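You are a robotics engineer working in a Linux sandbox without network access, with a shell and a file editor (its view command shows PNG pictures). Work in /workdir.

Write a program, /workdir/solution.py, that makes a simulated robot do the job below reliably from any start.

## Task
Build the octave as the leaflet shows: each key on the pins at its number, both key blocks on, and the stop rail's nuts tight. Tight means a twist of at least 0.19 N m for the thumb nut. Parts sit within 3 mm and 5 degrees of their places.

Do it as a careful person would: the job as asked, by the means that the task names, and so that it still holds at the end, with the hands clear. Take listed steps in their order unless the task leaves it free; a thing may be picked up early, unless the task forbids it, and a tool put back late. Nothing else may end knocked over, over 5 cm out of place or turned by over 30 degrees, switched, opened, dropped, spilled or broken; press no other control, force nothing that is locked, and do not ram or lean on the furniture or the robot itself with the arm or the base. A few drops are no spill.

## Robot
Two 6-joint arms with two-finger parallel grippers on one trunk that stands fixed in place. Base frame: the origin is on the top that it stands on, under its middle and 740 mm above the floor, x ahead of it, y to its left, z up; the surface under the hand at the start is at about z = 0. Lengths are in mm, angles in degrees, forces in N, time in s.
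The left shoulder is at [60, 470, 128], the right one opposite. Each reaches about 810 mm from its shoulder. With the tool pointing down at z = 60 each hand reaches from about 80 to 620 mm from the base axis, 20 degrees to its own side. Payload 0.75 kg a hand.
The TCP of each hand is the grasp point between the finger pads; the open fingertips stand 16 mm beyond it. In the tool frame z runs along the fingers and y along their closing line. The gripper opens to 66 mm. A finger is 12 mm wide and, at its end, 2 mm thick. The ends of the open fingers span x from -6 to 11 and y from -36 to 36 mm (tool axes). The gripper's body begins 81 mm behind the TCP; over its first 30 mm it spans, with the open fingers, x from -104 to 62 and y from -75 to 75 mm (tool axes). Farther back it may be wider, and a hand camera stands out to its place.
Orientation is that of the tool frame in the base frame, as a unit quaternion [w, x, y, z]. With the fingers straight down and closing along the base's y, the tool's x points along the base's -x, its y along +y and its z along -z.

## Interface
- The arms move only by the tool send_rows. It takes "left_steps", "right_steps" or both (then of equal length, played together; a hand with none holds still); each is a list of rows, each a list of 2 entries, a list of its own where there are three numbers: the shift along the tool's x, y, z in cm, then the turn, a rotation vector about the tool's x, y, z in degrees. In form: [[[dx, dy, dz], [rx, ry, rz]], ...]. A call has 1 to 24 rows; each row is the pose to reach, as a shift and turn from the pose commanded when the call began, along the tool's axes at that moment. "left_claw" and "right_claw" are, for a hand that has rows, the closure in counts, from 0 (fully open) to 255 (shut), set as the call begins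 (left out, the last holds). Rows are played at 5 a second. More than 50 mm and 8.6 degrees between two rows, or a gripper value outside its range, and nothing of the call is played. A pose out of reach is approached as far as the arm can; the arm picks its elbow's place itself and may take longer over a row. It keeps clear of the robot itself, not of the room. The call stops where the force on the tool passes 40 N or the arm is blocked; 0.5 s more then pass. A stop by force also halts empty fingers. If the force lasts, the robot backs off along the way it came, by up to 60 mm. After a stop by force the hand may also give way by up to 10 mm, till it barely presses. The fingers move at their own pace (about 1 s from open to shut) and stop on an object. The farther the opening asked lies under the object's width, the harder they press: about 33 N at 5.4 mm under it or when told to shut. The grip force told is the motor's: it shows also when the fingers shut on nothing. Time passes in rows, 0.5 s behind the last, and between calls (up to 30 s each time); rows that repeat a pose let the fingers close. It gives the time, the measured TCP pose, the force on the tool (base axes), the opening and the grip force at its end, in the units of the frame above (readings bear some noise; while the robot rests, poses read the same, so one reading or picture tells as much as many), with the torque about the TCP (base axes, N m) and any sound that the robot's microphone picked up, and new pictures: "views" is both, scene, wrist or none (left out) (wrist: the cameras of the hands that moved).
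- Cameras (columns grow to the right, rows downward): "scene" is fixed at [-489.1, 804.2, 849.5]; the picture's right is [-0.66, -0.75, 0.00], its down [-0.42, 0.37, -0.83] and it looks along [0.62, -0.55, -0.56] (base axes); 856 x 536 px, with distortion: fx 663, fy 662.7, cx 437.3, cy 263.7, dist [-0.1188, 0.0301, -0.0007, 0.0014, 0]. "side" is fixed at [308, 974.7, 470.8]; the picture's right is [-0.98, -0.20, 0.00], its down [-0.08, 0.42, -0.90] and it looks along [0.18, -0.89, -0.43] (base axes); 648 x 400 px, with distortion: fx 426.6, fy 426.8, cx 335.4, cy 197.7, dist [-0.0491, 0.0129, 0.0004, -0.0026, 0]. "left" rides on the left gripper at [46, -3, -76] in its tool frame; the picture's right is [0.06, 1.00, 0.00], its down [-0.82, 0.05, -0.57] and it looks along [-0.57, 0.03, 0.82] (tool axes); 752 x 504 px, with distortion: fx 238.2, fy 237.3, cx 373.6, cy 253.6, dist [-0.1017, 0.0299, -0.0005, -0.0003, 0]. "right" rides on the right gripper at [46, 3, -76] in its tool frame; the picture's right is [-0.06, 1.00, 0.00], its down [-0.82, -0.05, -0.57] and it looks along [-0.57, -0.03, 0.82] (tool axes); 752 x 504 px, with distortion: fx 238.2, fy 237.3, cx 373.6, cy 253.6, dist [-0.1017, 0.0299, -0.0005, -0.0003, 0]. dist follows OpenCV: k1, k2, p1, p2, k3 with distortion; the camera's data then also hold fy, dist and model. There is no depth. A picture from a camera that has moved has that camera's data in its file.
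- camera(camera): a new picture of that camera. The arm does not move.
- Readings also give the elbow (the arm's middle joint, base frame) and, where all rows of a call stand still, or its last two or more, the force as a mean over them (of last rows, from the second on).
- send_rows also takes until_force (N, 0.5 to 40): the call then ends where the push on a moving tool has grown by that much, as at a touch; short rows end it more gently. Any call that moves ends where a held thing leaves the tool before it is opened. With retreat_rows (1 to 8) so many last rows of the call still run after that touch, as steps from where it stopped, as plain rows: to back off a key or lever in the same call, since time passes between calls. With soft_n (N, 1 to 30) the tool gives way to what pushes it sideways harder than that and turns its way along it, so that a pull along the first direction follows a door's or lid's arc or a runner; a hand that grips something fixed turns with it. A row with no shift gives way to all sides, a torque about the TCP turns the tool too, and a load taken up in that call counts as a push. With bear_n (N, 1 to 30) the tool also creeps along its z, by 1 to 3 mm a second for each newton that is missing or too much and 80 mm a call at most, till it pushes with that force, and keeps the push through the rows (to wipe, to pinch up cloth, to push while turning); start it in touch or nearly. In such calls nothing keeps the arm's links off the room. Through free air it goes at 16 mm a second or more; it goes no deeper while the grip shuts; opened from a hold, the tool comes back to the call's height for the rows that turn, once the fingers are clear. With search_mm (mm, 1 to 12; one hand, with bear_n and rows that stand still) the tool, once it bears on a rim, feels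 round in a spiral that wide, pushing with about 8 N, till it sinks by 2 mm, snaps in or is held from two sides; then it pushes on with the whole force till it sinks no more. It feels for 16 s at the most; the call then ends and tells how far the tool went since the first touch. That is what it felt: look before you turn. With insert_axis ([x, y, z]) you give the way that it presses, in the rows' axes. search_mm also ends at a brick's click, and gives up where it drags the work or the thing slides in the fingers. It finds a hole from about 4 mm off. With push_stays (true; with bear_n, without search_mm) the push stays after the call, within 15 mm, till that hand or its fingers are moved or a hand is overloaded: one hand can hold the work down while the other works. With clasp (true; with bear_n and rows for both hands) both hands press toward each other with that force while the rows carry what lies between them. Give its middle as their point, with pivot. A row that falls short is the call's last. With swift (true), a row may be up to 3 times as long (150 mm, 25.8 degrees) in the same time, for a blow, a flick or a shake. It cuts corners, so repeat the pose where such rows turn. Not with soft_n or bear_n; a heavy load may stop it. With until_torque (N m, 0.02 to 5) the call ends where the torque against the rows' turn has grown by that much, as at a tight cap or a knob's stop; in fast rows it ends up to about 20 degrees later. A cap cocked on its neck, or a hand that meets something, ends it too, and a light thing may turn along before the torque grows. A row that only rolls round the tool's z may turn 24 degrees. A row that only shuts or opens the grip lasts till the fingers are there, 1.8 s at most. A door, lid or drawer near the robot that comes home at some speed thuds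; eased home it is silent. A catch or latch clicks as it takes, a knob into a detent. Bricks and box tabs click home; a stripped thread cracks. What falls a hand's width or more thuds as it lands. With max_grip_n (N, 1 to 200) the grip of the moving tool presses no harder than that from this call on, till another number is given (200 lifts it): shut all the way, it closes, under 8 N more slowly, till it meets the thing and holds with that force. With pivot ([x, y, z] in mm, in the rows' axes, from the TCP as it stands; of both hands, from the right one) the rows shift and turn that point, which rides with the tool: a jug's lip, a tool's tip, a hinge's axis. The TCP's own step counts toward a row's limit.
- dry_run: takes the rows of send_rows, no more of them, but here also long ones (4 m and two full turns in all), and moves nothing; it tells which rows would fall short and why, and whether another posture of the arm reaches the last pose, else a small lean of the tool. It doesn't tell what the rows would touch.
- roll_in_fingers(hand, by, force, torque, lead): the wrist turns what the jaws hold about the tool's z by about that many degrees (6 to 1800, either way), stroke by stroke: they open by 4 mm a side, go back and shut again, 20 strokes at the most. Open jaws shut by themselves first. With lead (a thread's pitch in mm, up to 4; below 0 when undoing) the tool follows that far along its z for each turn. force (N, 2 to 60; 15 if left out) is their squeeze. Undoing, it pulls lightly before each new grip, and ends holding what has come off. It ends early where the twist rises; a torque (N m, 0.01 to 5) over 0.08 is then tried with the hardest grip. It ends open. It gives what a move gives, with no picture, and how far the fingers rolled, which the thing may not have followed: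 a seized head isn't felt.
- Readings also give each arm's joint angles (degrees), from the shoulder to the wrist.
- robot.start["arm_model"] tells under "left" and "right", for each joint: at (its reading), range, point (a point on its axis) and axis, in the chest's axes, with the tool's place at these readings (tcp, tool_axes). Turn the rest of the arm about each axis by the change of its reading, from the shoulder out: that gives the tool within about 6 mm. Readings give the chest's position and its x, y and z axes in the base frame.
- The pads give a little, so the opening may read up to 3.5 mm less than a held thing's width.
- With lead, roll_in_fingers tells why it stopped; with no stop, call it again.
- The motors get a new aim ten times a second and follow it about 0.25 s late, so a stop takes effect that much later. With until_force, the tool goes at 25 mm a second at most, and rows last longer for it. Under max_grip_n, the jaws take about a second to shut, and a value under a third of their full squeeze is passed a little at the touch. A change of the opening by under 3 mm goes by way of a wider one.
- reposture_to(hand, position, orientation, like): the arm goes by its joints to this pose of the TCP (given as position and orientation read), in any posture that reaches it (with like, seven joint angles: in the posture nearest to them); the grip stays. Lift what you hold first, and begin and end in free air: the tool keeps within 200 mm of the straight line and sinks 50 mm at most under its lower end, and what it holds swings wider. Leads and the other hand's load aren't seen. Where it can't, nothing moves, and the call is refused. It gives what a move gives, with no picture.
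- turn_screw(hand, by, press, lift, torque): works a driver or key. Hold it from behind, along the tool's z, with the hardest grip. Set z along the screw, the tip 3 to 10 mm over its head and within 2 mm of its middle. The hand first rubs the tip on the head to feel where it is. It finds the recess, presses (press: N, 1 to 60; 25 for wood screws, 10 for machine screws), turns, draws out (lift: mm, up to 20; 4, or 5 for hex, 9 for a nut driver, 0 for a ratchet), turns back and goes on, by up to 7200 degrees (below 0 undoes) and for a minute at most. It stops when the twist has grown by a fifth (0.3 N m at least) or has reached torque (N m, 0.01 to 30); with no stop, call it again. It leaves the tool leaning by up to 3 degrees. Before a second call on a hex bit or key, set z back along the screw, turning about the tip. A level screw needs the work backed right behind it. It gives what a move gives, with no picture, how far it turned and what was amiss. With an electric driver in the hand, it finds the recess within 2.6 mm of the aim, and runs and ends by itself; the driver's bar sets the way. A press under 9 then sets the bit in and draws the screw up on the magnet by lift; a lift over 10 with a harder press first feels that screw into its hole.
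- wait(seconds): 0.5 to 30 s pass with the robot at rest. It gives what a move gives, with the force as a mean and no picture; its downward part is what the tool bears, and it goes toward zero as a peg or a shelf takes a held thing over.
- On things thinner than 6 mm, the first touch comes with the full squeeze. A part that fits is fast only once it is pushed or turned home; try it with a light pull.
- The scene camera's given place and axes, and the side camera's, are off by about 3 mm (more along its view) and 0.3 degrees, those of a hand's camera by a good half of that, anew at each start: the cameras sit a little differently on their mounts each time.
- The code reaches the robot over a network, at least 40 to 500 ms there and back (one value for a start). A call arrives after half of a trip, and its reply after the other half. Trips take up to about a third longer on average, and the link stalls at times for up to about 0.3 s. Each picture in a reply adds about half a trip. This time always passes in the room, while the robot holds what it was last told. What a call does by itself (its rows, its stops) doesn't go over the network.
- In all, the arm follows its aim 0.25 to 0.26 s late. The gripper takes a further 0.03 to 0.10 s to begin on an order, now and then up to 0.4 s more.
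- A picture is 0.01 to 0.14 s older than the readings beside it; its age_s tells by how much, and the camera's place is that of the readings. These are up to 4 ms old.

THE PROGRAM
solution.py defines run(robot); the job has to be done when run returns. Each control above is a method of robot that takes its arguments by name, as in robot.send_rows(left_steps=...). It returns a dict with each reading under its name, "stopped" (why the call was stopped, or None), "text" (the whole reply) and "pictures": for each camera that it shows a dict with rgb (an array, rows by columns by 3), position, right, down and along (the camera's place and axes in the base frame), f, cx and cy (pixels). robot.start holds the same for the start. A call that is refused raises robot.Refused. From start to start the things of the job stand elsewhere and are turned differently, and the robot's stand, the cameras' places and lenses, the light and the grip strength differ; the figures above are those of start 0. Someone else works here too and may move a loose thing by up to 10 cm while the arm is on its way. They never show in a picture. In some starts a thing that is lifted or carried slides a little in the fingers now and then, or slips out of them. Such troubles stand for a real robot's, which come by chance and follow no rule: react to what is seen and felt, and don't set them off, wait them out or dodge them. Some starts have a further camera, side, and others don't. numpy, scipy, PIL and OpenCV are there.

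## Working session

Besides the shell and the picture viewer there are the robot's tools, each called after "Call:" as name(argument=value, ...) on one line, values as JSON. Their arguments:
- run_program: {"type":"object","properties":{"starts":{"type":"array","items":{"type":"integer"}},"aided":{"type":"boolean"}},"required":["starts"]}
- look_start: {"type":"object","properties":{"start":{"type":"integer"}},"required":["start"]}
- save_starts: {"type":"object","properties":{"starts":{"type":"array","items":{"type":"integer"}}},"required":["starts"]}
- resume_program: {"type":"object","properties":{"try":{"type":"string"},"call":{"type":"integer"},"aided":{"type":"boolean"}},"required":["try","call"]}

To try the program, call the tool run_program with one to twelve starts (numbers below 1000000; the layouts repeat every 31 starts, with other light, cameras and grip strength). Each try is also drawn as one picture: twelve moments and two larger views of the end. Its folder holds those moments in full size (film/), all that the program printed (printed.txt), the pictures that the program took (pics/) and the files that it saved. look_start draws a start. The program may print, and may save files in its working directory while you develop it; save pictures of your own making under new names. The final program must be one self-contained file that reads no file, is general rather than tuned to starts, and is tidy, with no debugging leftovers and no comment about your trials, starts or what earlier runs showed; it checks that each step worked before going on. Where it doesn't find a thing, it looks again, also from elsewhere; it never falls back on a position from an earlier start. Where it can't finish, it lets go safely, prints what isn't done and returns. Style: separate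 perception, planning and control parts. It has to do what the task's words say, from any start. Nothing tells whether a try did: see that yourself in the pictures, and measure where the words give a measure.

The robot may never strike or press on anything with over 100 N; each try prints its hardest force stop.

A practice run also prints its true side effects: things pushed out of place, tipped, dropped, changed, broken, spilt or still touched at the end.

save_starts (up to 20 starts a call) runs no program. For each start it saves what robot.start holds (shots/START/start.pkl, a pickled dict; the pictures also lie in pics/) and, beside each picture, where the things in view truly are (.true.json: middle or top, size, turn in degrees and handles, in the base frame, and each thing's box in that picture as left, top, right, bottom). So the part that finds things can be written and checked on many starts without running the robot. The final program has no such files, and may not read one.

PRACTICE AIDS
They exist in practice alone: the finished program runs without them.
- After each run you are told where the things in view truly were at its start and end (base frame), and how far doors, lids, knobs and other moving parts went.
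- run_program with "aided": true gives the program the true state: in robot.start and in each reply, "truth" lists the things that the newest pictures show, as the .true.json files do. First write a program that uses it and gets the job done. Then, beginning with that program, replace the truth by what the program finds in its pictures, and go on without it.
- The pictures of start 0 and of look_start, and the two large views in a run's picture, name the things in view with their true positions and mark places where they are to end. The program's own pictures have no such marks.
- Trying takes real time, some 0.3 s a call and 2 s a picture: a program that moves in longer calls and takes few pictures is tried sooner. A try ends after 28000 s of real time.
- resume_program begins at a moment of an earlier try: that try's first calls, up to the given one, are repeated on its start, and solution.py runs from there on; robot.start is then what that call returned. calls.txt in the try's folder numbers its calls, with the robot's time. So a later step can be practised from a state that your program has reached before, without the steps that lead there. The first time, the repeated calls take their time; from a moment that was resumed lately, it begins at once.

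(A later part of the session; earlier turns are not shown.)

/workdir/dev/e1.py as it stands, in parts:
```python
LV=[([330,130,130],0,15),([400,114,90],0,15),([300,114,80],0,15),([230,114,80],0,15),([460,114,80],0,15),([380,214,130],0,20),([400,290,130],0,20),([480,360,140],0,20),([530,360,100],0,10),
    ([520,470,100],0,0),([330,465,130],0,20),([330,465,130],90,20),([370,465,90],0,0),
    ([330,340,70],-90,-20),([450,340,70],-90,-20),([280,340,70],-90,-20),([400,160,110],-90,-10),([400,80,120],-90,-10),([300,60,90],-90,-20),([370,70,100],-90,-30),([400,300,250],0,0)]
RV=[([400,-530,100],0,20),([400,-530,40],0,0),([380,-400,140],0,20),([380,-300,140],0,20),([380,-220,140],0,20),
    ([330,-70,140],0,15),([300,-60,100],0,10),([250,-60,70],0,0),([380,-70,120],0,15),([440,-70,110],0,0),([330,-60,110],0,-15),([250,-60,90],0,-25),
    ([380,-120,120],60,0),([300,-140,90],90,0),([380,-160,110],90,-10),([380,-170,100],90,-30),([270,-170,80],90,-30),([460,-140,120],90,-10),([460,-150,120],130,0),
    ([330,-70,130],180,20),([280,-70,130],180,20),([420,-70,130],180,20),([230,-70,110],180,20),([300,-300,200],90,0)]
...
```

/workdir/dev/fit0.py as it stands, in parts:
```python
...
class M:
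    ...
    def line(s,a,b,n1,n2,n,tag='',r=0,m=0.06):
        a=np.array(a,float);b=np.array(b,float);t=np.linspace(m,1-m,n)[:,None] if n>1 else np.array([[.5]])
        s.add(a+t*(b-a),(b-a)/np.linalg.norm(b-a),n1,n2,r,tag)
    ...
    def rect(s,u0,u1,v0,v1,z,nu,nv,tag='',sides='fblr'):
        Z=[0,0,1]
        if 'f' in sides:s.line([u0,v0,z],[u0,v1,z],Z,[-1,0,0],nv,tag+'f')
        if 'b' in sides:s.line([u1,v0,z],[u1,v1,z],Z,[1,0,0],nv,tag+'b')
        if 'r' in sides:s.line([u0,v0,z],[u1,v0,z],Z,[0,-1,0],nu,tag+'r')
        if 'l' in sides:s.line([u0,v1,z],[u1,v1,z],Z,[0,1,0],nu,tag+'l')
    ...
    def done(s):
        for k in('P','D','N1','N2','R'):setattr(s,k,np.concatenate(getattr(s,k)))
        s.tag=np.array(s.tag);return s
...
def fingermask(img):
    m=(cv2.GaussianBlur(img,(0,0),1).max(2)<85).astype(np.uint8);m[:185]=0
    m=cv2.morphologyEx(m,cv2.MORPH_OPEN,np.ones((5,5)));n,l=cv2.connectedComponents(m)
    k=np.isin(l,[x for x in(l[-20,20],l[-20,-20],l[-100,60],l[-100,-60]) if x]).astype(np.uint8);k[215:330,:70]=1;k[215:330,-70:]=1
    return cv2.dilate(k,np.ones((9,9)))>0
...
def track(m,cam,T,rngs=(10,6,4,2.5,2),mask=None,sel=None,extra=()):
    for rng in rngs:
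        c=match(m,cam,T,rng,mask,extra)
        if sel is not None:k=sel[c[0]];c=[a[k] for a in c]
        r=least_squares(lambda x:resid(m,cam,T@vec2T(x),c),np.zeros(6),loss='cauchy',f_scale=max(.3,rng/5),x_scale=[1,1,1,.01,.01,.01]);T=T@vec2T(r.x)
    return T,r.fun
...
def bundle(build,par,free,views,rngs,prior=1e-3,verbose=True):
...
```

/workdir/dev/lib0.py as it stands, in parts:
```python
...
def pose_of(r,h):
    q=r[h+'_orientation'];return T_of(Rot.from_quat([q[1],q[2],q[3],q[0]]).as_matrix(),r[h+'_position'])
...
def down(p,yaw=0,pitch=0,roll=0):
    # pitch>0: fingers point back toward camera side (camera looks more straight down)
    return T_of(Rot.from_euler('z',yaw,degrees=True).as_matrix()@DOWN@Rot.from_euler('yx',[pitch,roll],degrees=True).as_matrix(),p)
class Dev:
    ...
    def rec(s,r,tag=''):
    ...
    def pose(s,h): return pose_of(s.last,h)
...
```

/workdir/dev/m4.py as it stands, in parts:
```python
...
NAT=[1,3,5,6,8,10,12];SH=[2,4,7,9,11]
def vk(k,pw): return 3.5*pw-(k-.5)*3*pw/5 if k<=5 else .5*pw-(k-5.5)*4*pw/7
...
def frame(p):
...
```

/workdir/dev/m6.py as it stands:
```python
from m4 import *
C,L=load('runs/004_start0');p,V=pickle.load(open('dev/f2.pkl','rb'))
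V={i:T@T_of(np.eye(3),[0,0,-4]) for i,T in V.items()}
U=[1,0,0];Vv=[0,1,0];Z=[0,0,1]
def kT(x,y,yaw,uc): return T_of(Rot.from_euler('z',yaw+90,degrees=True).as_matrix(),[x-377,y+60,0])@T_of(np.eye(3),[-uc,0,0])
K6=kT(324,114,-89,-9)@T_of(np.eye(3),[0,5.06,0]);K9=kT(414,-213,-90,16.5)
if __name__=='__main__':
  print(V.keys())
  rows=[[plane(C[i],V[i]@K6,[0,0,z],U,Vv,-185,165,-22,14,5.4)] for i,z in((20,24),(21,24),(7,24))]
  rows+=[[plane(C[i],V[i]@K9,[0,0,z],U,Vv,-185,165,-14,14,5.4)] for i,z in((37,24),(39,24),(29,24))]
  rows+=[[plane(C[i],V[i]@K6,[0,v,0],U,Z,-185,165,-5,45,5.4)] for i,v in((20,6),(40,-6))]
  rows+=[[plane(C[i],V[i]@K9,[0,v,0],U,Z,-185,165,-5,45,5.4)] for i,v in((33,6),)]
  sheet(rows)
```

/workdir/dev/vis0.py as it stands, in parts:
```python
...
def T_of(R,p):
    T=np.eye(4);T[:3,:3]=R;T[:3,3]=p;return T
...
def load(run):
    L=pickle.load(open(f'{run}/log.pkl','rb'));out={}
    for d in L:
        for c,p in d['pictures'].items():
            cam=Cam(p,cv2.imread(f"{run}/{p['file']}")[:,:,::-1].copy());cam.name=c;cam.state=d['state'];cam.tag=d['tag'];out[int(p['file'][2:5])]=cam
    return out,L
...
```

View /workdir/v/a.png

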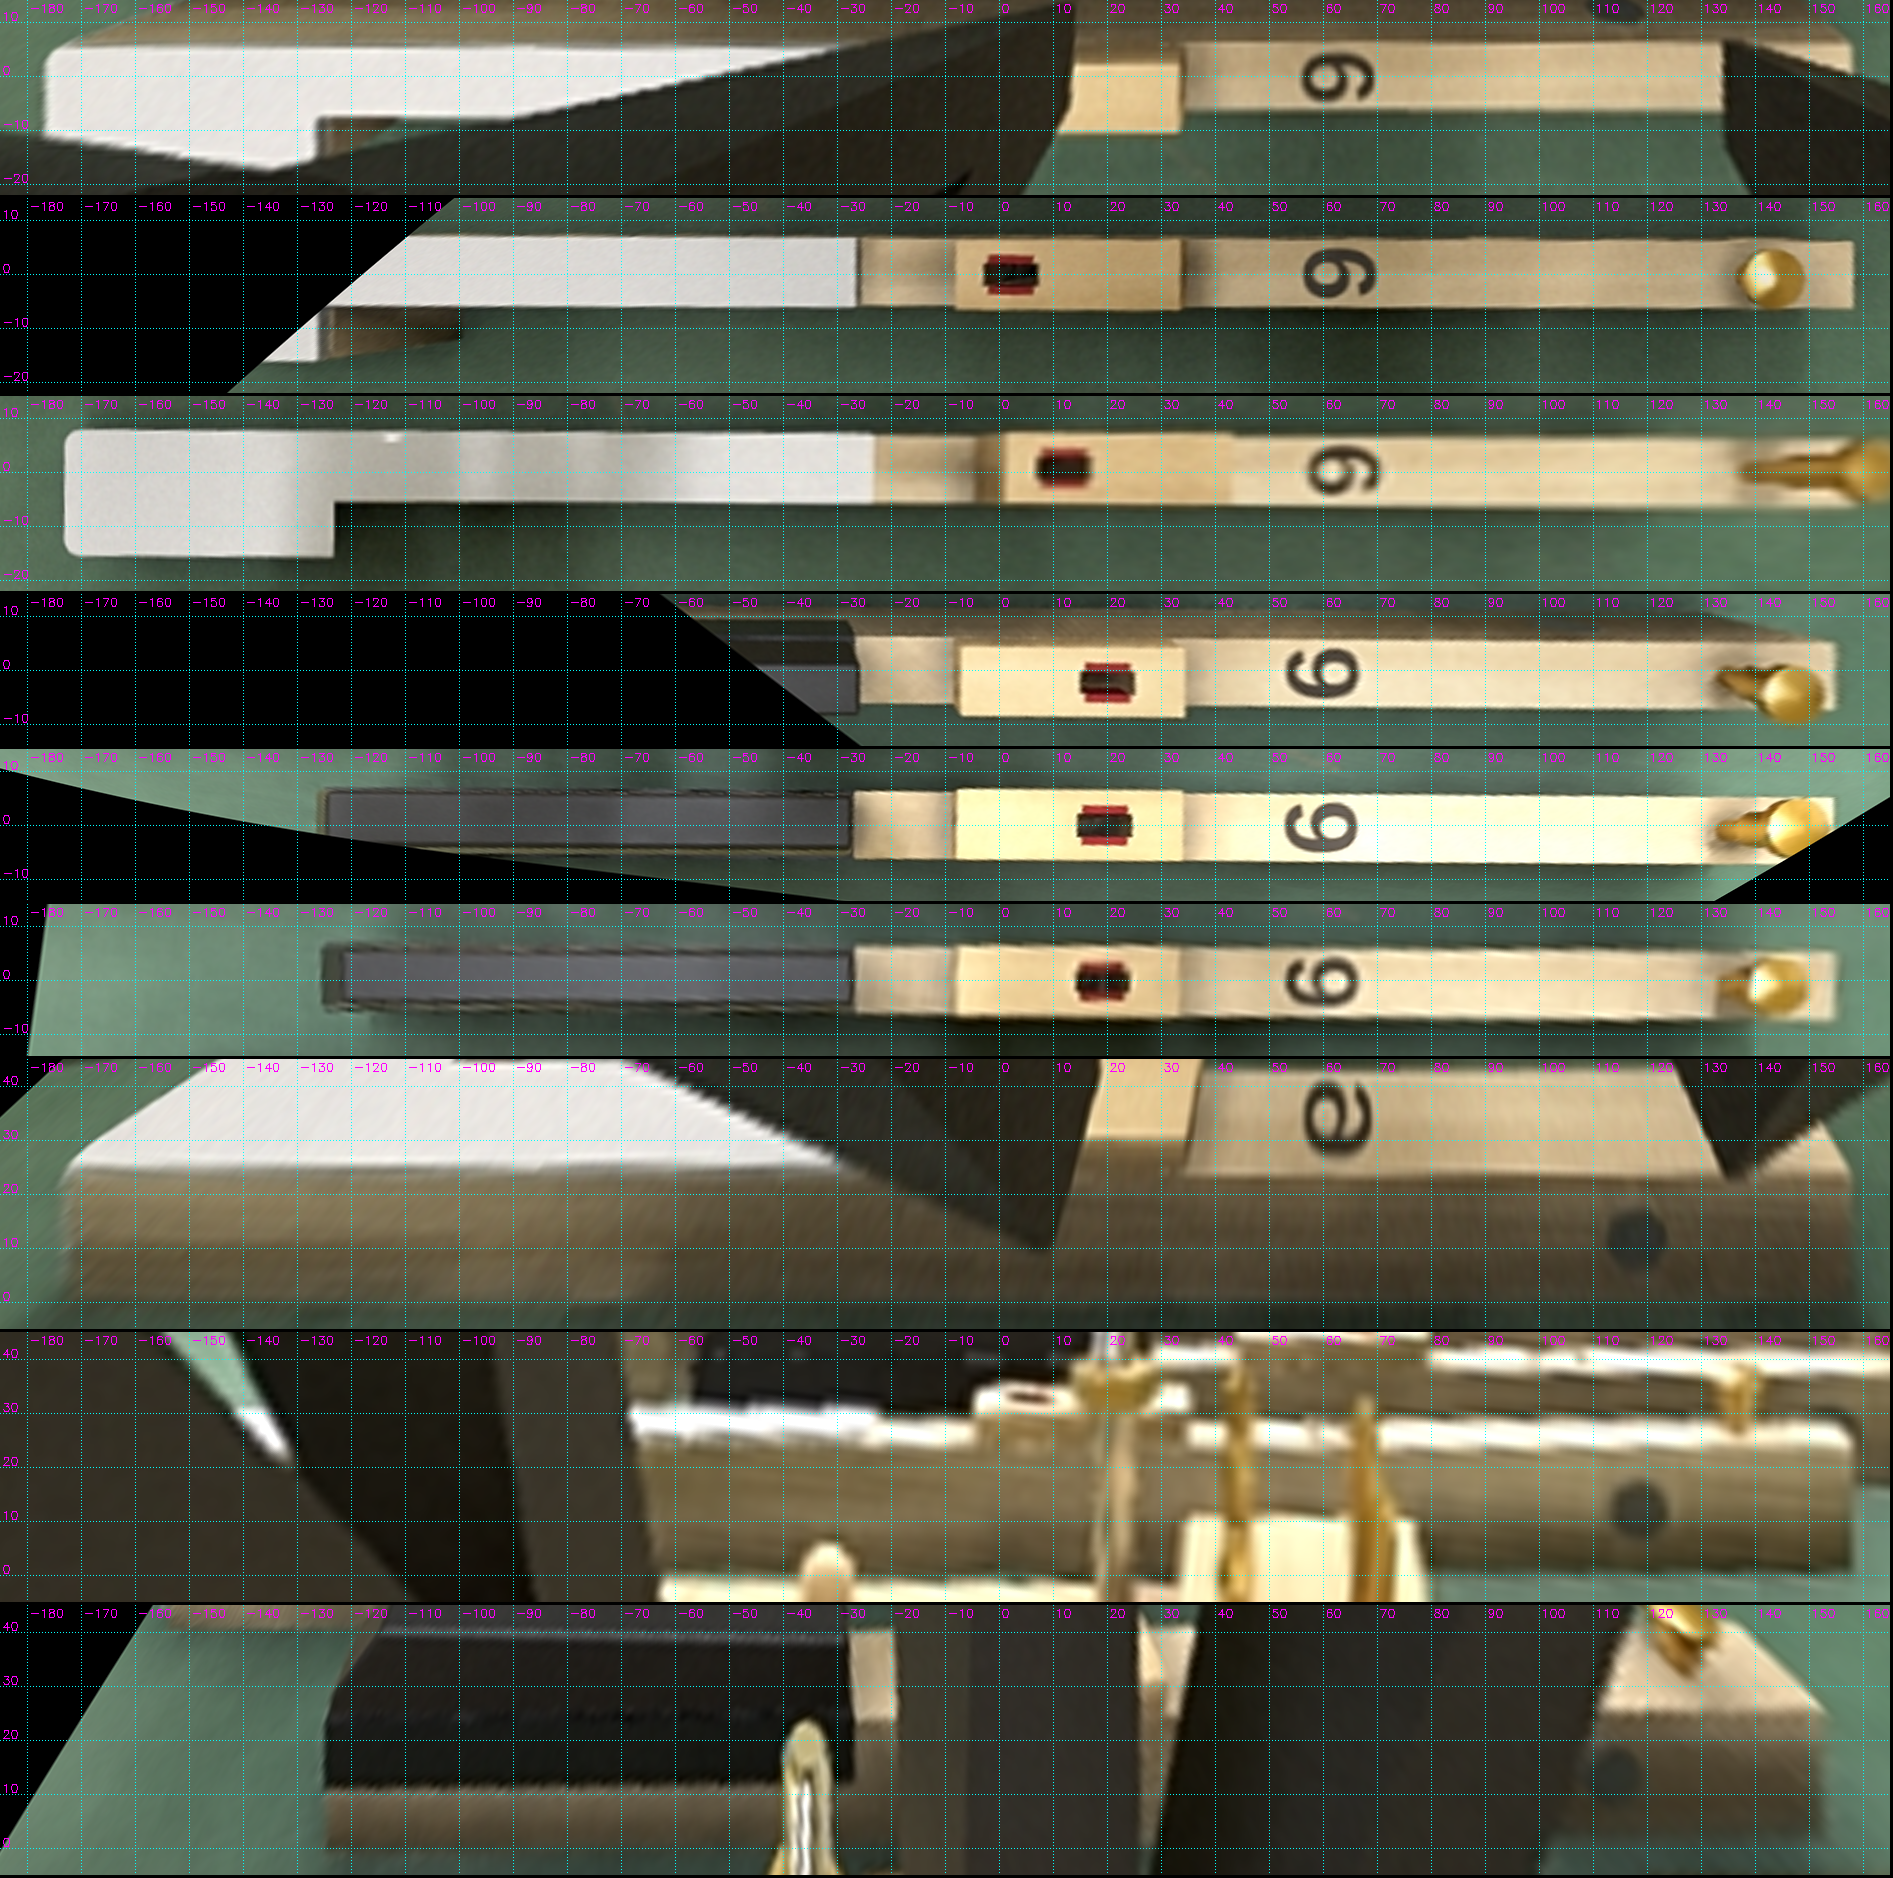

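```bash
cd /workdir; cat > dev/m7.py <<'E'
from m6 import *
kp=dict(u0=-174,ue=156,zs=24,zb=31,zi=26,b0=-7,b1=35,ui=-26.5,uh=-125,hw=11.3,gap=1.2,gapi=1.2,gapb=1.2,mn=1.1,ms=17.1,ml=4.5,mw=2,rl=3.7,rw=3.3,uc=136,zc=37,rc=4.5,e0=-123,e1=-116,e2=-26.5,ze=38,ew=4.5,eb=5.9,zk=12,
   x6=0,y6=0,a6=0,x9=0,y9=0,a9=0)
def key(p,k):
    g=type('o',(),p);m=M();Z=[0,0,1];pit=14.16 if k<=5 else 13.486;w=(pit-g.gap)/2;wi=(pit-g.gapi)/2;wb=(pit-g.gapb)/2
    m.box([g.u0 if k in NAT else g.e0,-w,0],[g.ue,w,g.zs]);m.box([g.b0,-wb,0],[g.b1,wb,g.zb])
    m.rect(g.b1+3,g.ue,-w,w,g.zs,30,4,'+','blr');m.rect(g.ui+1,g.b0-1,-w,w,g.zs,4,4,'+','lr');m.rect(g.b0,g.b1,-wb,wb,g.zb,12,5,'+','lr');m.rect(g.b0,g.b1,-wb,wb,g.zb,12,5,'','fb')
    um=g.mn if k in NAT else g.ms
    m.rect(um-g.ml,um+g.ml,-g.mw,g.mw,g.zb,3,2,'-','fb');m.rect(um-g.rl,um+g.rl,-g.rw,g.rw,g.zb,3,2,'-','lr')
    a=np.arange(12)*np.pi/6;o=np.c_[np.cos(a),np.sin(a),0*a];m.add([g.uc,0,g.zc]+g.rc*o,np.c_[-o[:,1],o[:,0],o[:,2]],Z,o,0,'cS')
    for s in(1,-1):m.line([g.b1,s*w,0],[g.ue,s*w,0],[0,s,0],[0,s,0],10,'bot')
    if k in NAT:
        c=(3-NAT.index(k))*23.6-vk(k,23.6);m.box([g.u0,c-g.hw,0],[g.uh,c+g.hw,g.zi]);m.box([g.uh,-wi,0],[g.ui,wi,g.zi])
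        m.rect(g.u0+2,g.uh,c-g.hw,c+g.hw,g.zi,10,6,'+','lr');m.rect(g.u0,g.uh,c-g.hw+2,c+g.hw-2,g.zi,10,6,'+','f');m.rect(g.uh,g.ui,-wi,wi,g.zi,24,4,'+','lrb')
        if c-g.hw<-wi-3:m.line([g.uh,c-g.hw,g.zi],[g.uh,-wi,g.zi],Z,[1,0,0],3,'+',m=.2)
        if c+g.hw>wi+3:m.line([g.uh,c+g.hw,g.zi],[g.uh,wi,g.zi],Z,[1,0,0],3,'+',m=.2)
    else:
        m.box([g.e1,-g.ew,0],[g.e2,g.ew,g.ze]);m.rect(g.e1,g.e2,-g.ew,g.ew,g.ze,20,3,'e','lrfb')
        m.line([g.e2,-w,g.zs],[g.e2,w,g.zs],[1,0,0],[1,0,0],3,'e',m=.2)
        for s in(1,-1):m.line([g.e0,s*w,g.zk],[g.e2,s*w,g.zk],[0,s,0],[0,s,0],10,'e');m.line([g.e0,s*w,g.zk],[g.e0,s*w,g.zs],[0,s,0],[0,s,0],3,'e')
    m.done()
    if f'x{k}' in p:
        T=T_of(Rot.from_euler('z',p[f'a{k}']*.01).as_matrix(),[p[f'x{k}'],p[f'y{k}'],0]);m.P=ap(T,m.P)
    return m
if __name__=='__main__':
    fs=frame(p).solids;views=[]
    for k,K,ids in((6,K6,(7,20,21,30,33,34,39,44,45,46)),(9,K9,(28,29,33,34,37,39,38))):
        for i in ids:
            if k==9 and i>39:continue
            TT=inv(K)@T_of(np.eye(3),[0,0,4]);ex=[(N@TT[:3,:3].T,o+N@TT[:3,:3].T@TT[:3,3]) for N,o in fs]
            if i>39:continue
            views.append(dict(cam=C[i],T=V[i]@K,mask=fingermask(C[i].img),arg=k,i=i,fixed=True,extra=ex))
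    q,sd=bundle(key,kp,['x6','y6','a6','x9','y9','a9'],views,(5,4,3))
    q,sd=bundle(key,q,[k for k in kp if k not in('u0',)],views,(4,3,3,2,2),prior=.3)
    print({k:round(float(v),2) for k,v in q.items()})
    for v in views:v['fixed']=False
    for i in (4,5,6):
        T,_=track(key(q,6),C[i],inv(C[i].T)@C[7].T@V[7]@K6,(16,12,8,5,3,2),fingermask(C[i].img));views.append(dict(cam=C[i],T=T,mask=fingermask(C[i].img),arg=6,i=i))
    q,sd=bundle(key,q,[k for k in kp if k not in('u0','ue','zs','x6','y6','a6','x9','y9','a9')],views,(2,2),prior=3)
    print({k:round(float(v),2) for k,v in q.items()});print([(v['i'],len(v['res']),float(np.median(abs(v['res'])).round(2))) for v in views])
E
python3 dev/m7.py
```

```text
rng 5 n 1535 med 0.404
rng 4 n 1537 med 0.371
rng 3 n 1528 med 0.353
rng 4 n 1535 med 0.188
rng 3 n 1541 med 0.159
rng 3 n 1544 med 0.153
rng 2 n 1534 med 0.149
rng 2 n 1535 med 0.147
{'u0': -174.0, 'ue': 156.24, 'zs': 24.27, 'zb': 30.78, 'zi': 26.76, 'b0': -6.9, 'b1': 33.05, 'ui': -26.91, 'uh': -125.01, 'hw': 11.3, 'gap': 1.02, 'gapi': 0.76, 'gapb': 1.03, 'mn': 3.08, 'ms': 19.29, 'ml': 4.75, 'mw': 1.91, 'rl': 4.52, 'rw': 3.52, 'uc': 136.47, 'zc': 35.58, 'rc': 5.11, 'e0': -122.68, 'e1': -116.53, 'e2': -25.47, 'ze': 36.85, 'ew': 3.93, 'eb': 5.9, 'zk': 12.32, 'x6': 1.75, 'y6': 0.39, 'a6': -0.34, 'x9': -2.0, 'y9': -0.1, 'a9': -0.69}
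rng 2 n 1815 med 0.117
rng 2 n 1815 med 0.115
{'u0': -174.0, 'ue': 156.24, 'zs': 24.27, 'zb': 30.8, 'zi': 26.52, 'b0': -6.86, 'b1': 33.07, 'ui': -27.0, 'uh': -124.98, 'hw': 11.46, 'gap': 1.01, 'gapi': 0.75, 'gapb': 1.02, 'mn': 3.13, 'ms': 19.3, 'ml': 4.74, 'mw': 1.9, 'rl': 4.55, 'rw': 3.52, 'uc': 136.36, 'zc': 35.65, 'rc': 5.08, 'e0': -122.7, 'e1': -116.66, 'e2': -25.43, 'ze': 36.69, 'ew': 3.94, 'eb': 5.9, 'zk': 12.09, 'x6': 1.75, 'y6': 0.39, 'a6': -0.34, 'x9': -2.0, 'y9': -0.1, 'a9': -0.69}
[(7, 100, 0.1), (20, 82, 0.1), (21, 173, 0.11), (30, 99, 0.09), (33, 93, 0.09), (34, 70, 0.04), (39, 171, 0.23), (28, 86, 0.17), (29, 169, 0.13), (33, 47, 0.16), (34, 67, 0.1), (37, 129, 0.08), (39, 156, 0.1), (38, 92, 0.15), (4, 80, 0.1), (5, 127, 0.13), (6, 74, 0.18)]
```

```bash
cd /workdir; cat > dev/k1.py <<'E'
from m4 import *
np.set_printoptions(suppress=True,linewidth=200,precision=2)
exec(open('dev/lib0.py').read().split('class Dev')[0]);exec(open('dev/e1.py').read().split('def run')[0])
C,L=load('runs/004_start0');p,V=pickle.load(open('dev/f2.pkl','rb'));V={i:T@T_of(np.eye(3),[0,0,-4]) for i,T in V.items()}
class Kin:
    def __init__(s,m):
        k=[0,1,3,4,5,6];s.at=np.radians(m['at'])[k];s.p=np.array(m['point'])[k]+[0,0,128];s.a=np.array(m['axis'])[k];s.a/=np.linalg.norm(s.a,axis=1)[:,None]
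        u,_,vt=np.linalg.svd(np.array(m['tool_axes']).T);s.T=T_of(u@vt,np.array(m['tcp'])+[0,0,128])
    def fk(s,q,jac=False):
        T=np.eye(4);A=[];P=[]
        for a,p,d in zip(s.a,s.p,q-s.at):
            A.append(T[:3,:3]@a);P.append(ap(T,p));R=Rot.from_rotvec(a*d).as_matrix();T=T@T_of(R,p-R@p)
        T=T@s.T
        if not jac:return T
        A=np.array(A);return T,np.r_[np.cross(A,T[:3,3]-P).T,A.T]
    def ik(s,G,q):
        for _ in range(20):
            T,J=s.fk(q,True);e=np.r_[G[:3,3]-T[:3,3],Rot.from_matrix(G[:3,:3]@T[:3,:3].T).as_rotvec()];d=np.linalg.solve(J,e);q=q+d*min(1,.3/(abs(d).max()+1e-12))
        return q
jq=lambda st,h:np.radians(st[h+'_joint angles'])[[0,1,3,4,5,6]]
if __name__=='__main__':
  K={h:Kin(L[0]['arm_model'][h]) for h in('left','right')}
  tg={};i=0
  for h,W in(('left',LV),('right',RV)):
    for a in W:tg[f'v{i}']=(h,down(*a));i+=1
  cmd={h:pose_of(L[0],h) for h in K};last=L[0]
  for d in L[1:]:
    if 't' not in d:continue
    h,G=tg[d['tag']];D=inv(pose_of(last,h))@G
    rv=Rot.from_matrix(D[:3,:3]).as_rotvec(degrees=True);n=max(1,int(np.ceil(max(np.linalg.norm(D[:3,3])/40,np.linalg.norm(rv)/7))))
    f=min(1,24/n);cmd[h]=cmd[h]@T_of(Rot.from_rotvec(rv*f,degrees=True).as_matrix(),D[:3,3]*f)
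    q0=K[h].ik(pose_of(last,h),jq(last,h));q=K[h].ik(pose_of(d,h),jq(d,h));qc=K[h].ik(cmd[h],q);T,J=K[h].fk(q,True)
    tau=J.T@np.r_[np.array(d[h+'_ft_force'])/1000,d[h+'_wrist_torque']]
    print(d['tag'],np.degrees(abs(q-jq(d,h)).max()).round(2),'mv',np.degrees(q-q0).round(0),'lag',np.degrees(qc-q),'tau',tau);last=d
E
python3 dev/k1.py | cut -c1-170
```

```text
v0 0.08 mv [-16. -11.  38.  11. -17. -17.] lag [-0.1  -0.96  0.1  -0.17 -0.04 -0.23] tau [-0.41 -0.6  -4.22  0.17 -2.74  0.01]
v1 0.14 mv [ -4.  11. -16.  -0.   3.  -4.] lag [-0.06  1.55 -1.79 -0.68  0.69  0.05] tau [ 0.22  2.29  4.98 -0.26  3.05  0.01]
v2 0.11 mv [  8.  -9.  22.   1. -12.   6.] lag [ 0.45 -1.2   0.6  -0.2  -0.47  0.29] tau [-1.    0.12 -3.83 -0.21 -2.77 -0.05]
v3 0.13 mv [  8. -10.  13.   1.  -7.   6.] lag [ 0.36 -0.58  0.1   0.27 -0.3   0.4 ] tau [-0.19 -0.06 -4.    0.24 -2.54 -0.06]
v4 0.22 mv [-20.  34. -60.  -2.  28. -14.] lag [ 0.12  1.3  -1.38 -0.71  0.62  0.08] tau [ 0.75  2.99  5.23 -0.08  4.24  0.02]
v5 0.14 mv [ -5. -26.  41.   0.  -8.  -7.] lag [-0.05 -0.94  0.14 -0.52 -0.07  0.21] tau [-0.64 -0.27 -3.83  0.11 -2.54 -0.02]
v6 0.08 mv [-10.  -5.   6.  -2.  -0. -10.] lag [-0.   -1.35  0.45 -0.89 -0.37  0.14] tau [-0.49 -0.26 -4.05  0.2  -2.61  0.01]
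v7 0.11 mv [-11.   8. -18.  -3.   9. -10.] lag [ 0.3   0.7  -0.94 -1.22  0.23  0.14] tau [-0.07  1.44  4.39 -0.18  2.52 -0.  ]
v8 0.08 mv [ -0.   7.  -3.  -3. -11.  -1.] lag [ 0.23  0.57 -0.74 -1.16 -0.54  0.23] tau [-0.14  1.97  5.02 -0.1   3.55  0.03]
v9 0.12 mv [-12.  -9.  18.  -2. -18. -12.] lag [-0.14 -2.59  1.1  -1.31 -0.7   0.06] tau [ 0.42 -0.74 -4.54  0.28 -2.92  0.02]
v10 0.08 mv [ -0. -27.  31.  -0.  13.  -1.] lag [ 0.71 -1.12  0.15 -1.1   0.6   1.09] tau [ 0.08  0.   -3.37  0.15 -2.47 -0.  ]
v11 0.1 mv [-13. -10.  11.  20. -13.  70.] lag [ 0.49 -1.23  0.23 -1.1  -0.55  1.39] tau [-0.53 -0.05 -3.1   0.26 -1.63 -0.04]
v12 0.19 mv [ 14.   7.  -3. -20. -12. -68.] lag [ 0.67  0.53  0.28 -1.71 -0.39  0.91] tau [-0.03 -1.52 -1.91  0.1  -0.08  0.05]
v13 0.13 mv [ 12.  -1.  10.  24. -10. -94.] lag [ 0.68  0.62  0.06 -1.06 -0.13  0.97] tau [-0.21 -0.86 -0.32 -0.12 -0.08 -0.03]
v14 0.12 mv [ -3.  19. -25.  -1.   7.   0.] lag [-0.1   0.89 -1.12 -1.06  0.3   0.4 ] tau [ 1.06  0.89  3.91 -0.33  1.96 -0.02]
v15 0.09 mv [  5. -26.  33.   2.  -8.   1.] lag [ 0.63 -1.26  0.51 -1.49 -0.35  1.65] tau [-0.95 -0.4  -3.11  0.19 -1.52  0.03]
v16 0.08 mv [ 25.  28. -48. -18.  14.  38.] lag [ 0.31  0.97 -1.2  -0.79  0.62  0.32] tau [ 0.2   0.89  3.79 -0.07  2.15  0.02]
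v17 0.12 mv [  7.  12. -20.  -1.   8.   7.] lag [ 0.38  0.92 -1.2  -0.52  0.66  0.63] tau [ 0.04  1.89  4.86 -0.25  2.98 -0.01]
v18 0.14 mv [  9. -10.  26.   7. -23.   4.] lag [ 0.25 -1.28  0.3   0.12 -0.16  0.18] tau [-0.47 -0.   -3.99  0.06 -2.53 -0.07]
v19 0.12 mv [-11.  -0.  -1.  15.  -2. -19.] lag [-0.16 -0.33 -0.71  0.26 -0.58 -0.11] tau [ 0.4   2.76  3.11 -0.51  1.23 -0.02]
v20 0.11 mv [-19. -15. -13. -27.  45.  87.] lag [ 0.65  0.26 -0.75 -1.14  0.21  0.87] tau [ 0.51  1.33  3.37  0.25  1.43 -0.02]
v21 0.11 mv [-8. 18. -0. -3.  0. -7.] lag [-0.11  0.66 -0.61 -0.35  0.45 -0.16] tau [-0.06  0.68  3.66  0.13  1.77 -0.  ]
v22 0.1 mv [ -2.  -4.  19.   2. -32.  -3.] lag [ 0.1  -1.45  0.7  -0.24 -0.6   0.32] tau [ 0.21  0.12 -3.81  0.07 -2.29  0.02]
v23 0.08 mv [ 21.  -3. -17.   3.  37.  20.] lag [ 0.33  0.19 -0.67  0.31  0.6   0.46] tau [ 0.    1.07  3.49 -0.35  1.41 -0.04]
v24 0.15 mv [13.  6. -9.  5.  2. 13.] lag [ 0.2   0.79 -0.95  0.55  0.57  0.23] tau [ 0.3   0.74  3.55 -0.32  1.72 -0.01]
v25 0.16 mv [  9.   8. -11.   3.   3.   9.] lag [ 0.04  0.43 -0.74  0.63  0.28  0.23] tau [ 0.23  1.38  4.17 -0.48  2.11  0.01]
v26 0.08 mv [ 18.  11. -20.   1.   1.  20.] lag [-0.09  0.14 -0.6   0.72 -0.03  0.05] tau [ 0.75  1.8   4.7  -0.15  3.15 -0.04]
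v27 0.11 mv [  5.  -2.  13.  -3. -13.   3.] lag [-0.02 -2.05  0.09  0.58 -0.46 -0.02] tau [-0.83 -1.25 -5.08  0.06 -3.41 -0.05]
v28 0.07 mv [  9.  -8.  16.  -9. -16.  10.] lag [ 0.34 -2.08  0.22  0.51 -0.47  0.23] tau [-0.08 -0.62 -4.15  0.03 -2.58  0.03]
v29 0.18 mv [-18.  16. -38.  11.  31. -17.] lag [-0.22  0.69 -1.58  1.12  0.7  -0.19] tau [ 0.76  2.29  5.02 -0.2   3.69  0.04]
v30 0.07 mv [ -1.   6.  -7. -10.  -6.  -2.] lag [-0.21 -0.02 -0.13  0.32 -0.86 -0.22] tau [-0.47  2.38  5.39 -0.13  4.75  0.09]
v31 0.11 mv [ 15. -19.  39. -16. -26.  20.] lag [ 0.29 -2.11  0.24  0.48 -0.09  0.16] tau [ 0.99 -0.87 -4.28 -0.04 -2.76  0.03]
v32 0.09 mv [ 14.  -7.  15. -14.  -5.  22.] lag [ 0.16 -2.1   0.08  0.58 -0.29 -0.06] tau [ 0.7   0.4  -3.4  -0.35 -2.37  0.03]
v33 0.08 mv [ -28.    4.  -18.   29.   16. -101.] lag [-0.37  0.53 -1.33  1.01  0.62 -0.76] tau [0.49 1.72 4.6  0.1  2.61 0.03]
v34 0.07 mv [  6.  -6.  19.  -0. -10. -24.] lag [ 0.   -1.82  0.4   0.65 -0.44 -0.62] tau [-0.3  -0.06 -3.84 -0.03 -2.43  0.06]
v35 0.13 mv [-12.  -1.  -3.   8.  -3. -16.] lag [-0.79 -1.04 -1.13  1.24 -0.1  -1.12] tau [ 0.25  2.27  2.19 -0.16  0.76 -0.04]
v36 0.07 mv [-10.  -4.  11.  25. -14. -25.] lag [-0.46 -1.56  0.65  1.79 -0.48 -1.13] tau [-0.81  0.31 -3.38  0.38 -2.06 -0.04]
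v37 0.1 mv [ 11. -14.  22.   3. -14.   4.] lag [ 1.07 -0.89  1.02  1.59  0.04 -0.17] tau [-2.78 -1.03 -4.73 -0.04 -2.6  -0.07]
v38 0.13 mv [ -5.  31. -56. -27.  37.  18.] lag [-0.39  0.62 -1.36  0.56  0.76 -0.14] tau [ 0.28  1.84  4.35 -0.11  2.62 -0.01]
v39 0.07 mv [  1.   6. -11.  -9.  11. -36.] lag [ 0.04  0.08 -0.25  0.36 -0.21 -0.59] tau [-0.24  2.19  5.24  0.    3.42  0.03]
v40 0.08 mv [ 25. -12.  24. -20. -18. -19.] lag [-0.08 -2.21  0.43  0.61 -0.66 -0.97] tau [ 0.8  -0.56 -4.09 -0.29 -2.62  0.04]
v41 0.09 mv [ 6. -6.  6. -1. -0.  5.] lag [ 0.14 -2.43  0.8   0.72 -0.16 -0.03] tau [ 0.79 -0.14 -3.82 -0.19 -2.92  0.04]
v42 0.18 mv [-15.  11. -19.   4.   3. -17.] lag [-0.31 -0.25 -0.13  0.88 -0.3  -0.12] tau [-0.59  1.72  4.6   0.37  2.86  0.02]
v43 0.06 mv [ 21. -11.  25.  -5.  -5.  26.] lag [ 0.17 -1.99  0.15  0.78 -0.11 -0.14] tau [ 0.91 -0.37 -4.07 -0.31 -2.54 -0.01]
v44 0.04 mv [-40. -28.  13.  22.  18.  40.] lag [-0.86 -1.11  0.29  1.01  0.45 -0.37] tau [ 0.23 -0.29 -3.73  0.12 -2.55 -0.01]
```

```bash
cd /workdir; cat >> dev/lib0.py <<'E'
inv=np.linalg.inv
def ap(T,P): return np.asarray(P,float)@T[:3,:3].T+T[:3,3]
class Kin:
    def __init__(s,m):
        k=[0,1,3,4,5,6];s.at=np.radians(m['at'])[k];s.p=np.array(m['point'])[k]+[0,0,128];s.a=np.array(m['axis'])[k];s.a/=np.linalg.norm(s.a,axis=1)[:,None]
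        u,_,vt=np.linalg.svd(np.array(m['tool_axes']).T);s.T=T_of(u@vt,np.array(m['tcp'])+[0,0,128])
    def fk(s,q,jac=False):
        T=np.eye(4);A=[];P=[]
        for a,p,d in zip(s.a,s.p,q-s.at):
            A.append(T[:3,:3]@a);P.append(ap(T,p));R=Rot.from_rotvec(a*d).as_matrix();T=T@T_of(R,p-R@p)
        T=T@s.T
        if not jac:return T
        A=np.array(A);return T,np.r_[np.cross(A,T[:3,3]-P).T,A.T]
    def ik(s,G,q):
        for _ in range(20):
            T,J=s.fk(q,True);e=np.r_[G[:3,3]-T[:3,3],Rot.from_matrix(G[:3,:3]@T[:3,:3].T).as_rotvec()];d=np.linalg.solve(J,e);q=q+d*min(1,.3/(abs(d).max()+1e-12))
        return q
jq=lambda st,h:np.radians(st[h+'_joint angles'])[[0,1,3,4,5,6]]
class Dev2(Dev):
    def __init__(s,robot):
        super().__init__(robot);s.K={h:Kin(robot.start['arm_model'][h]) for h in('left','right')};s.aim={h:s.pose(h) for h in s.K}
    def repo(s,h,T,tag=''):
        q=Rot.from_matrix(T[:3,:3]).as_quat()
        r=s.r.reposture_to(hand=h,position=T[:3,3].tolist(),orientation=q[[3,0,1,2]].tolist(),like=s.last[h+'_joint angles']);s.aim[h]=T;r['aim']=dict(s.aim);return s.rec(r,tag)
    def play(s,h,Ts,tag='',**kw):
        for i in range(0,len(Ts),24):
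            rows=[]
            for T in Ts[i:i+24]:
                D=inv(s.aim[h])@T;rows.append([(D[:3,3]/10).tolist(),Rot.from_matrix(D[:3,:3]).as_rotvec(degrees=True).tolist()])
            r=s.r.send_rows(**{h+'_steps':rows},**kw);s.aim[h]=T;r['aim']=dict(s.aim);s.rec(r,tag)
            if r['stopped']:print('STOP',r['stopped'])
        return r
    def line(s,h,T,tag='',step=40,hold=0,**kw):
        A=s.aim[h];rv=Rot.from_matrix(A[:3,:3].T@T[:3,:3]).as_rotvec();d=T[:3,3]-A[:3,3]
        n=max(1,int(np.ceil(max(np.linalg.norm(d)/step,np.degrees(np.linalg.norm(rv))/7))))
        return s.play(h,[T_of(A[:3,:3]@Rot.from_rotvec(rv*f).as_matrix(),A[:3,3]+d*f) for f in np.arange(1,n+1)/n]+[T]*hold,tag,**kw)
E
cat > dev/e2.py <<'E'
def run(robot):
    d=Dev2(robot);d.rec(robot.start,'start');h='right';K=d.K[h]
    d.line('left',down([330,300,220]))
    r=d.repo(h,down([395,-400,210]),'repo');print(r['text'])
    G=down([360,-70,130],0,-8);d.line(h,G,'go',views='wrist')
    q0=K.ik(G,jq(d.last,h));sg=np.radians([.5,1,-1,.7,1,.6])
    for a in list(np.arange(0,2.5,.4))+list(np.arange(2.0,-2.5,-.4))+list(np.arange(-2,1.3,.4)):
        d.play(h,[K.fk(q0+sg*a)],'sweep',views='wrist')
    for t in (0.5,2,8):
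        r=robot.wait(seconds=t);r['aim']=dict(d.aim);d.rec(r,'wait')
    for a0 in (1,-1):
        d.play(h,[K.fk(q0+sg*a0*a*(-1)**i) for i,a in enumerate((2,1.6,1.3,1,.8,.6,.4,.2,0)) for _ in range(2)],'dither',views='wrist')
    for z in range(125,99,-5):d.line(h,down([360,-70,z],0,-8),'down',views='wrist')
    for z in range(105,131,5):d.line(h,down([360,-70,z],0,-8),'up',views='wrist')
    d.line(h,down([360,-70,200],0,0));d.line(h,down([480,-450,200],0,-30))
    for c in (0,64,128,170,200,225,255):
        r=d.play(h,[d.aim[h]]*3,'claw',right_claw=c,views='wrist');print(c,r['right_grip_width'],r['right_gripper_force'],r['t'])
    d.line('left',down([420,420,200],0,-30))
    for c in (0,128,200,255):
        r=d.play('left',[d.aim['left']]*3,'claw',left_claw=c,views='wrist');print(c,r['left_grip_width'],r['t'])
E
cat dev/lib0.py dev/e2.py > solution.py
```

```text
(no output)
```

Call:
run_program(starts=[0])

```text
start 0: the program ran to its end; ended at 88 s after 62 calls; force stops 0; side effects: none; picture: runs/005_start0/film.png
truly, at the start (base frame, mm): octave frame middle [377.0, -60.0, 41.0], turned -90.0 degrees; loose natural key middle [324.0, 114.0, 19.0], turned -89.0 degrees; loose sharp key middle [398.0, 168.0, 19.0], turned -91.0 degrees; loose natural key middle [356.0, 214.0, 19.0], turned -91.0 degrees; loose sharp key middle [422.0, 260.0, 19.0], turned -92.0 degrees; loose natural key middle [391.0, 298.0, 19.0], turned -90.0 degrees; loose natural key middle [548.0, 361.0, 19.0], turned -94.0 degrees; loose sharp key middle [414.0, -213.0, 19.0], turned -90.0 degrees; loose natural key middle [384.0, -249.0, 19.0], turned -90.0 degrees; loose sharp key middle [434.0, -290.0, 19.0], turned -88.0 degrees; loose natural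 key middle [312.0, -337.0, 19.0], turned -91.0 degrees; loose sharp key middle [440.0, -386.0, 19.0], turned -86.0 degrees; loose natural key middle [387.0, -430.0, 19.0], turned -90.0 degrees; key block middle [322.0, 465.0, 24.0], turned 9.0 degrees; key block middle [227.0, -525.0, 24.0], turned 36.0 degrees; key stop rail middle [568.0, 479.0, 6.0], turned -20.0 degrees
truly, at the end (base frame, mm): octave frame middle [377.0, -60.0, 41.0], turned -90.0 degrees; loose natural key middle [324.0, 114.0, 19.0], turned -89.0 degrees; loose sharp key middle [398.0, 168.0, 19.0], turned -91.0 degrees; loose natural key middle [356.0, 214.0, 19.0], turned -91.0 degrees; loose sharp key middle [422.0, 260.0, 19.0], turned -92.0 degrees; loose natural key middle [391.0, 298.0, 19.0], turned -90.0 degrees; loose natural key middle [548.0, 361.0, 19.0], turned -94.0 degrees; loose sharp key middle [414.0, -213.0, 19.0], turned -90.0 degrees; loose natural key middle [384.0, -249.0, 19.0], turned -90.0 degrees; loose sharp key middle [434.0, -290.0, 19.0], turned -88.0 degrees; loose natural key middle [312.0, -337.0, 19.0], turned -91.0 degrees; loose sharp key middle [440.0, -386.0, 19.0], turned -86.0 degrees; loose natural key middle [387.0, -430.0, 19.0], turned -90.0 degrees; key block middle [322.0, 465.0, 24.0], turned 9.0 degrees; key block middle [227.0, -525.0, 24.0], turned 36.0 degrees; key stop rail middle [568.0, 479.0, 6.0], turned -20.0 degrees
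t: 3.4
left_position: [329.7, 299.2, 216.1]
left_orientation: [-0.008, 0.0, 1.0, -0.001]
left_ft_force: [8.6, -7.2, 5.6]
left_wrist_torque: [0.21, 0.23, 0.02]
left_grip_width: 66.0
left_gripper_force: 0.0
left_joint angles: [32.0, -7.0, 0.0, 100.4, 0.6, 87.4, 32.0]
left_elbow: [79.1, 458.0, 432.9]
right_position: [392.2, -402.6, 206.3]
right_orientation: [-0.007, 0.0, 1.0, 0.0]
right_ft_force: [-5.9, -1.5, -2.1]
right_wrist_torque: [-0.12, 0.29, 0.04]
right_grip_width: 66.0
right_gripper_force: 0.0
right_joint angles: [11.4, -3.2, 0.0, 97.9, 0.1, 86.1, 11.3]
right_elbow: [102.1, -461.8, 431.1]
chest position: [0.2, 0.3, 127.9]
chest axes: [[1.0, 0.0, 0.0], [0.0, 1.0, 0.0], [0.0, 0.0, 1.0]]
0 66.0 0.0 70.0
64 49.0 0.0 72.0
128 33.0 0.0 73.5
170 22.0 0.0 75.4
200 14.0 0.1 77.0
225 8.0 0.1 78.5
255 0.0 25.6 80.0
0 66.0 83.1
128 33.0 84.8
200 14.0 86.4
255 0.0 88.0
```

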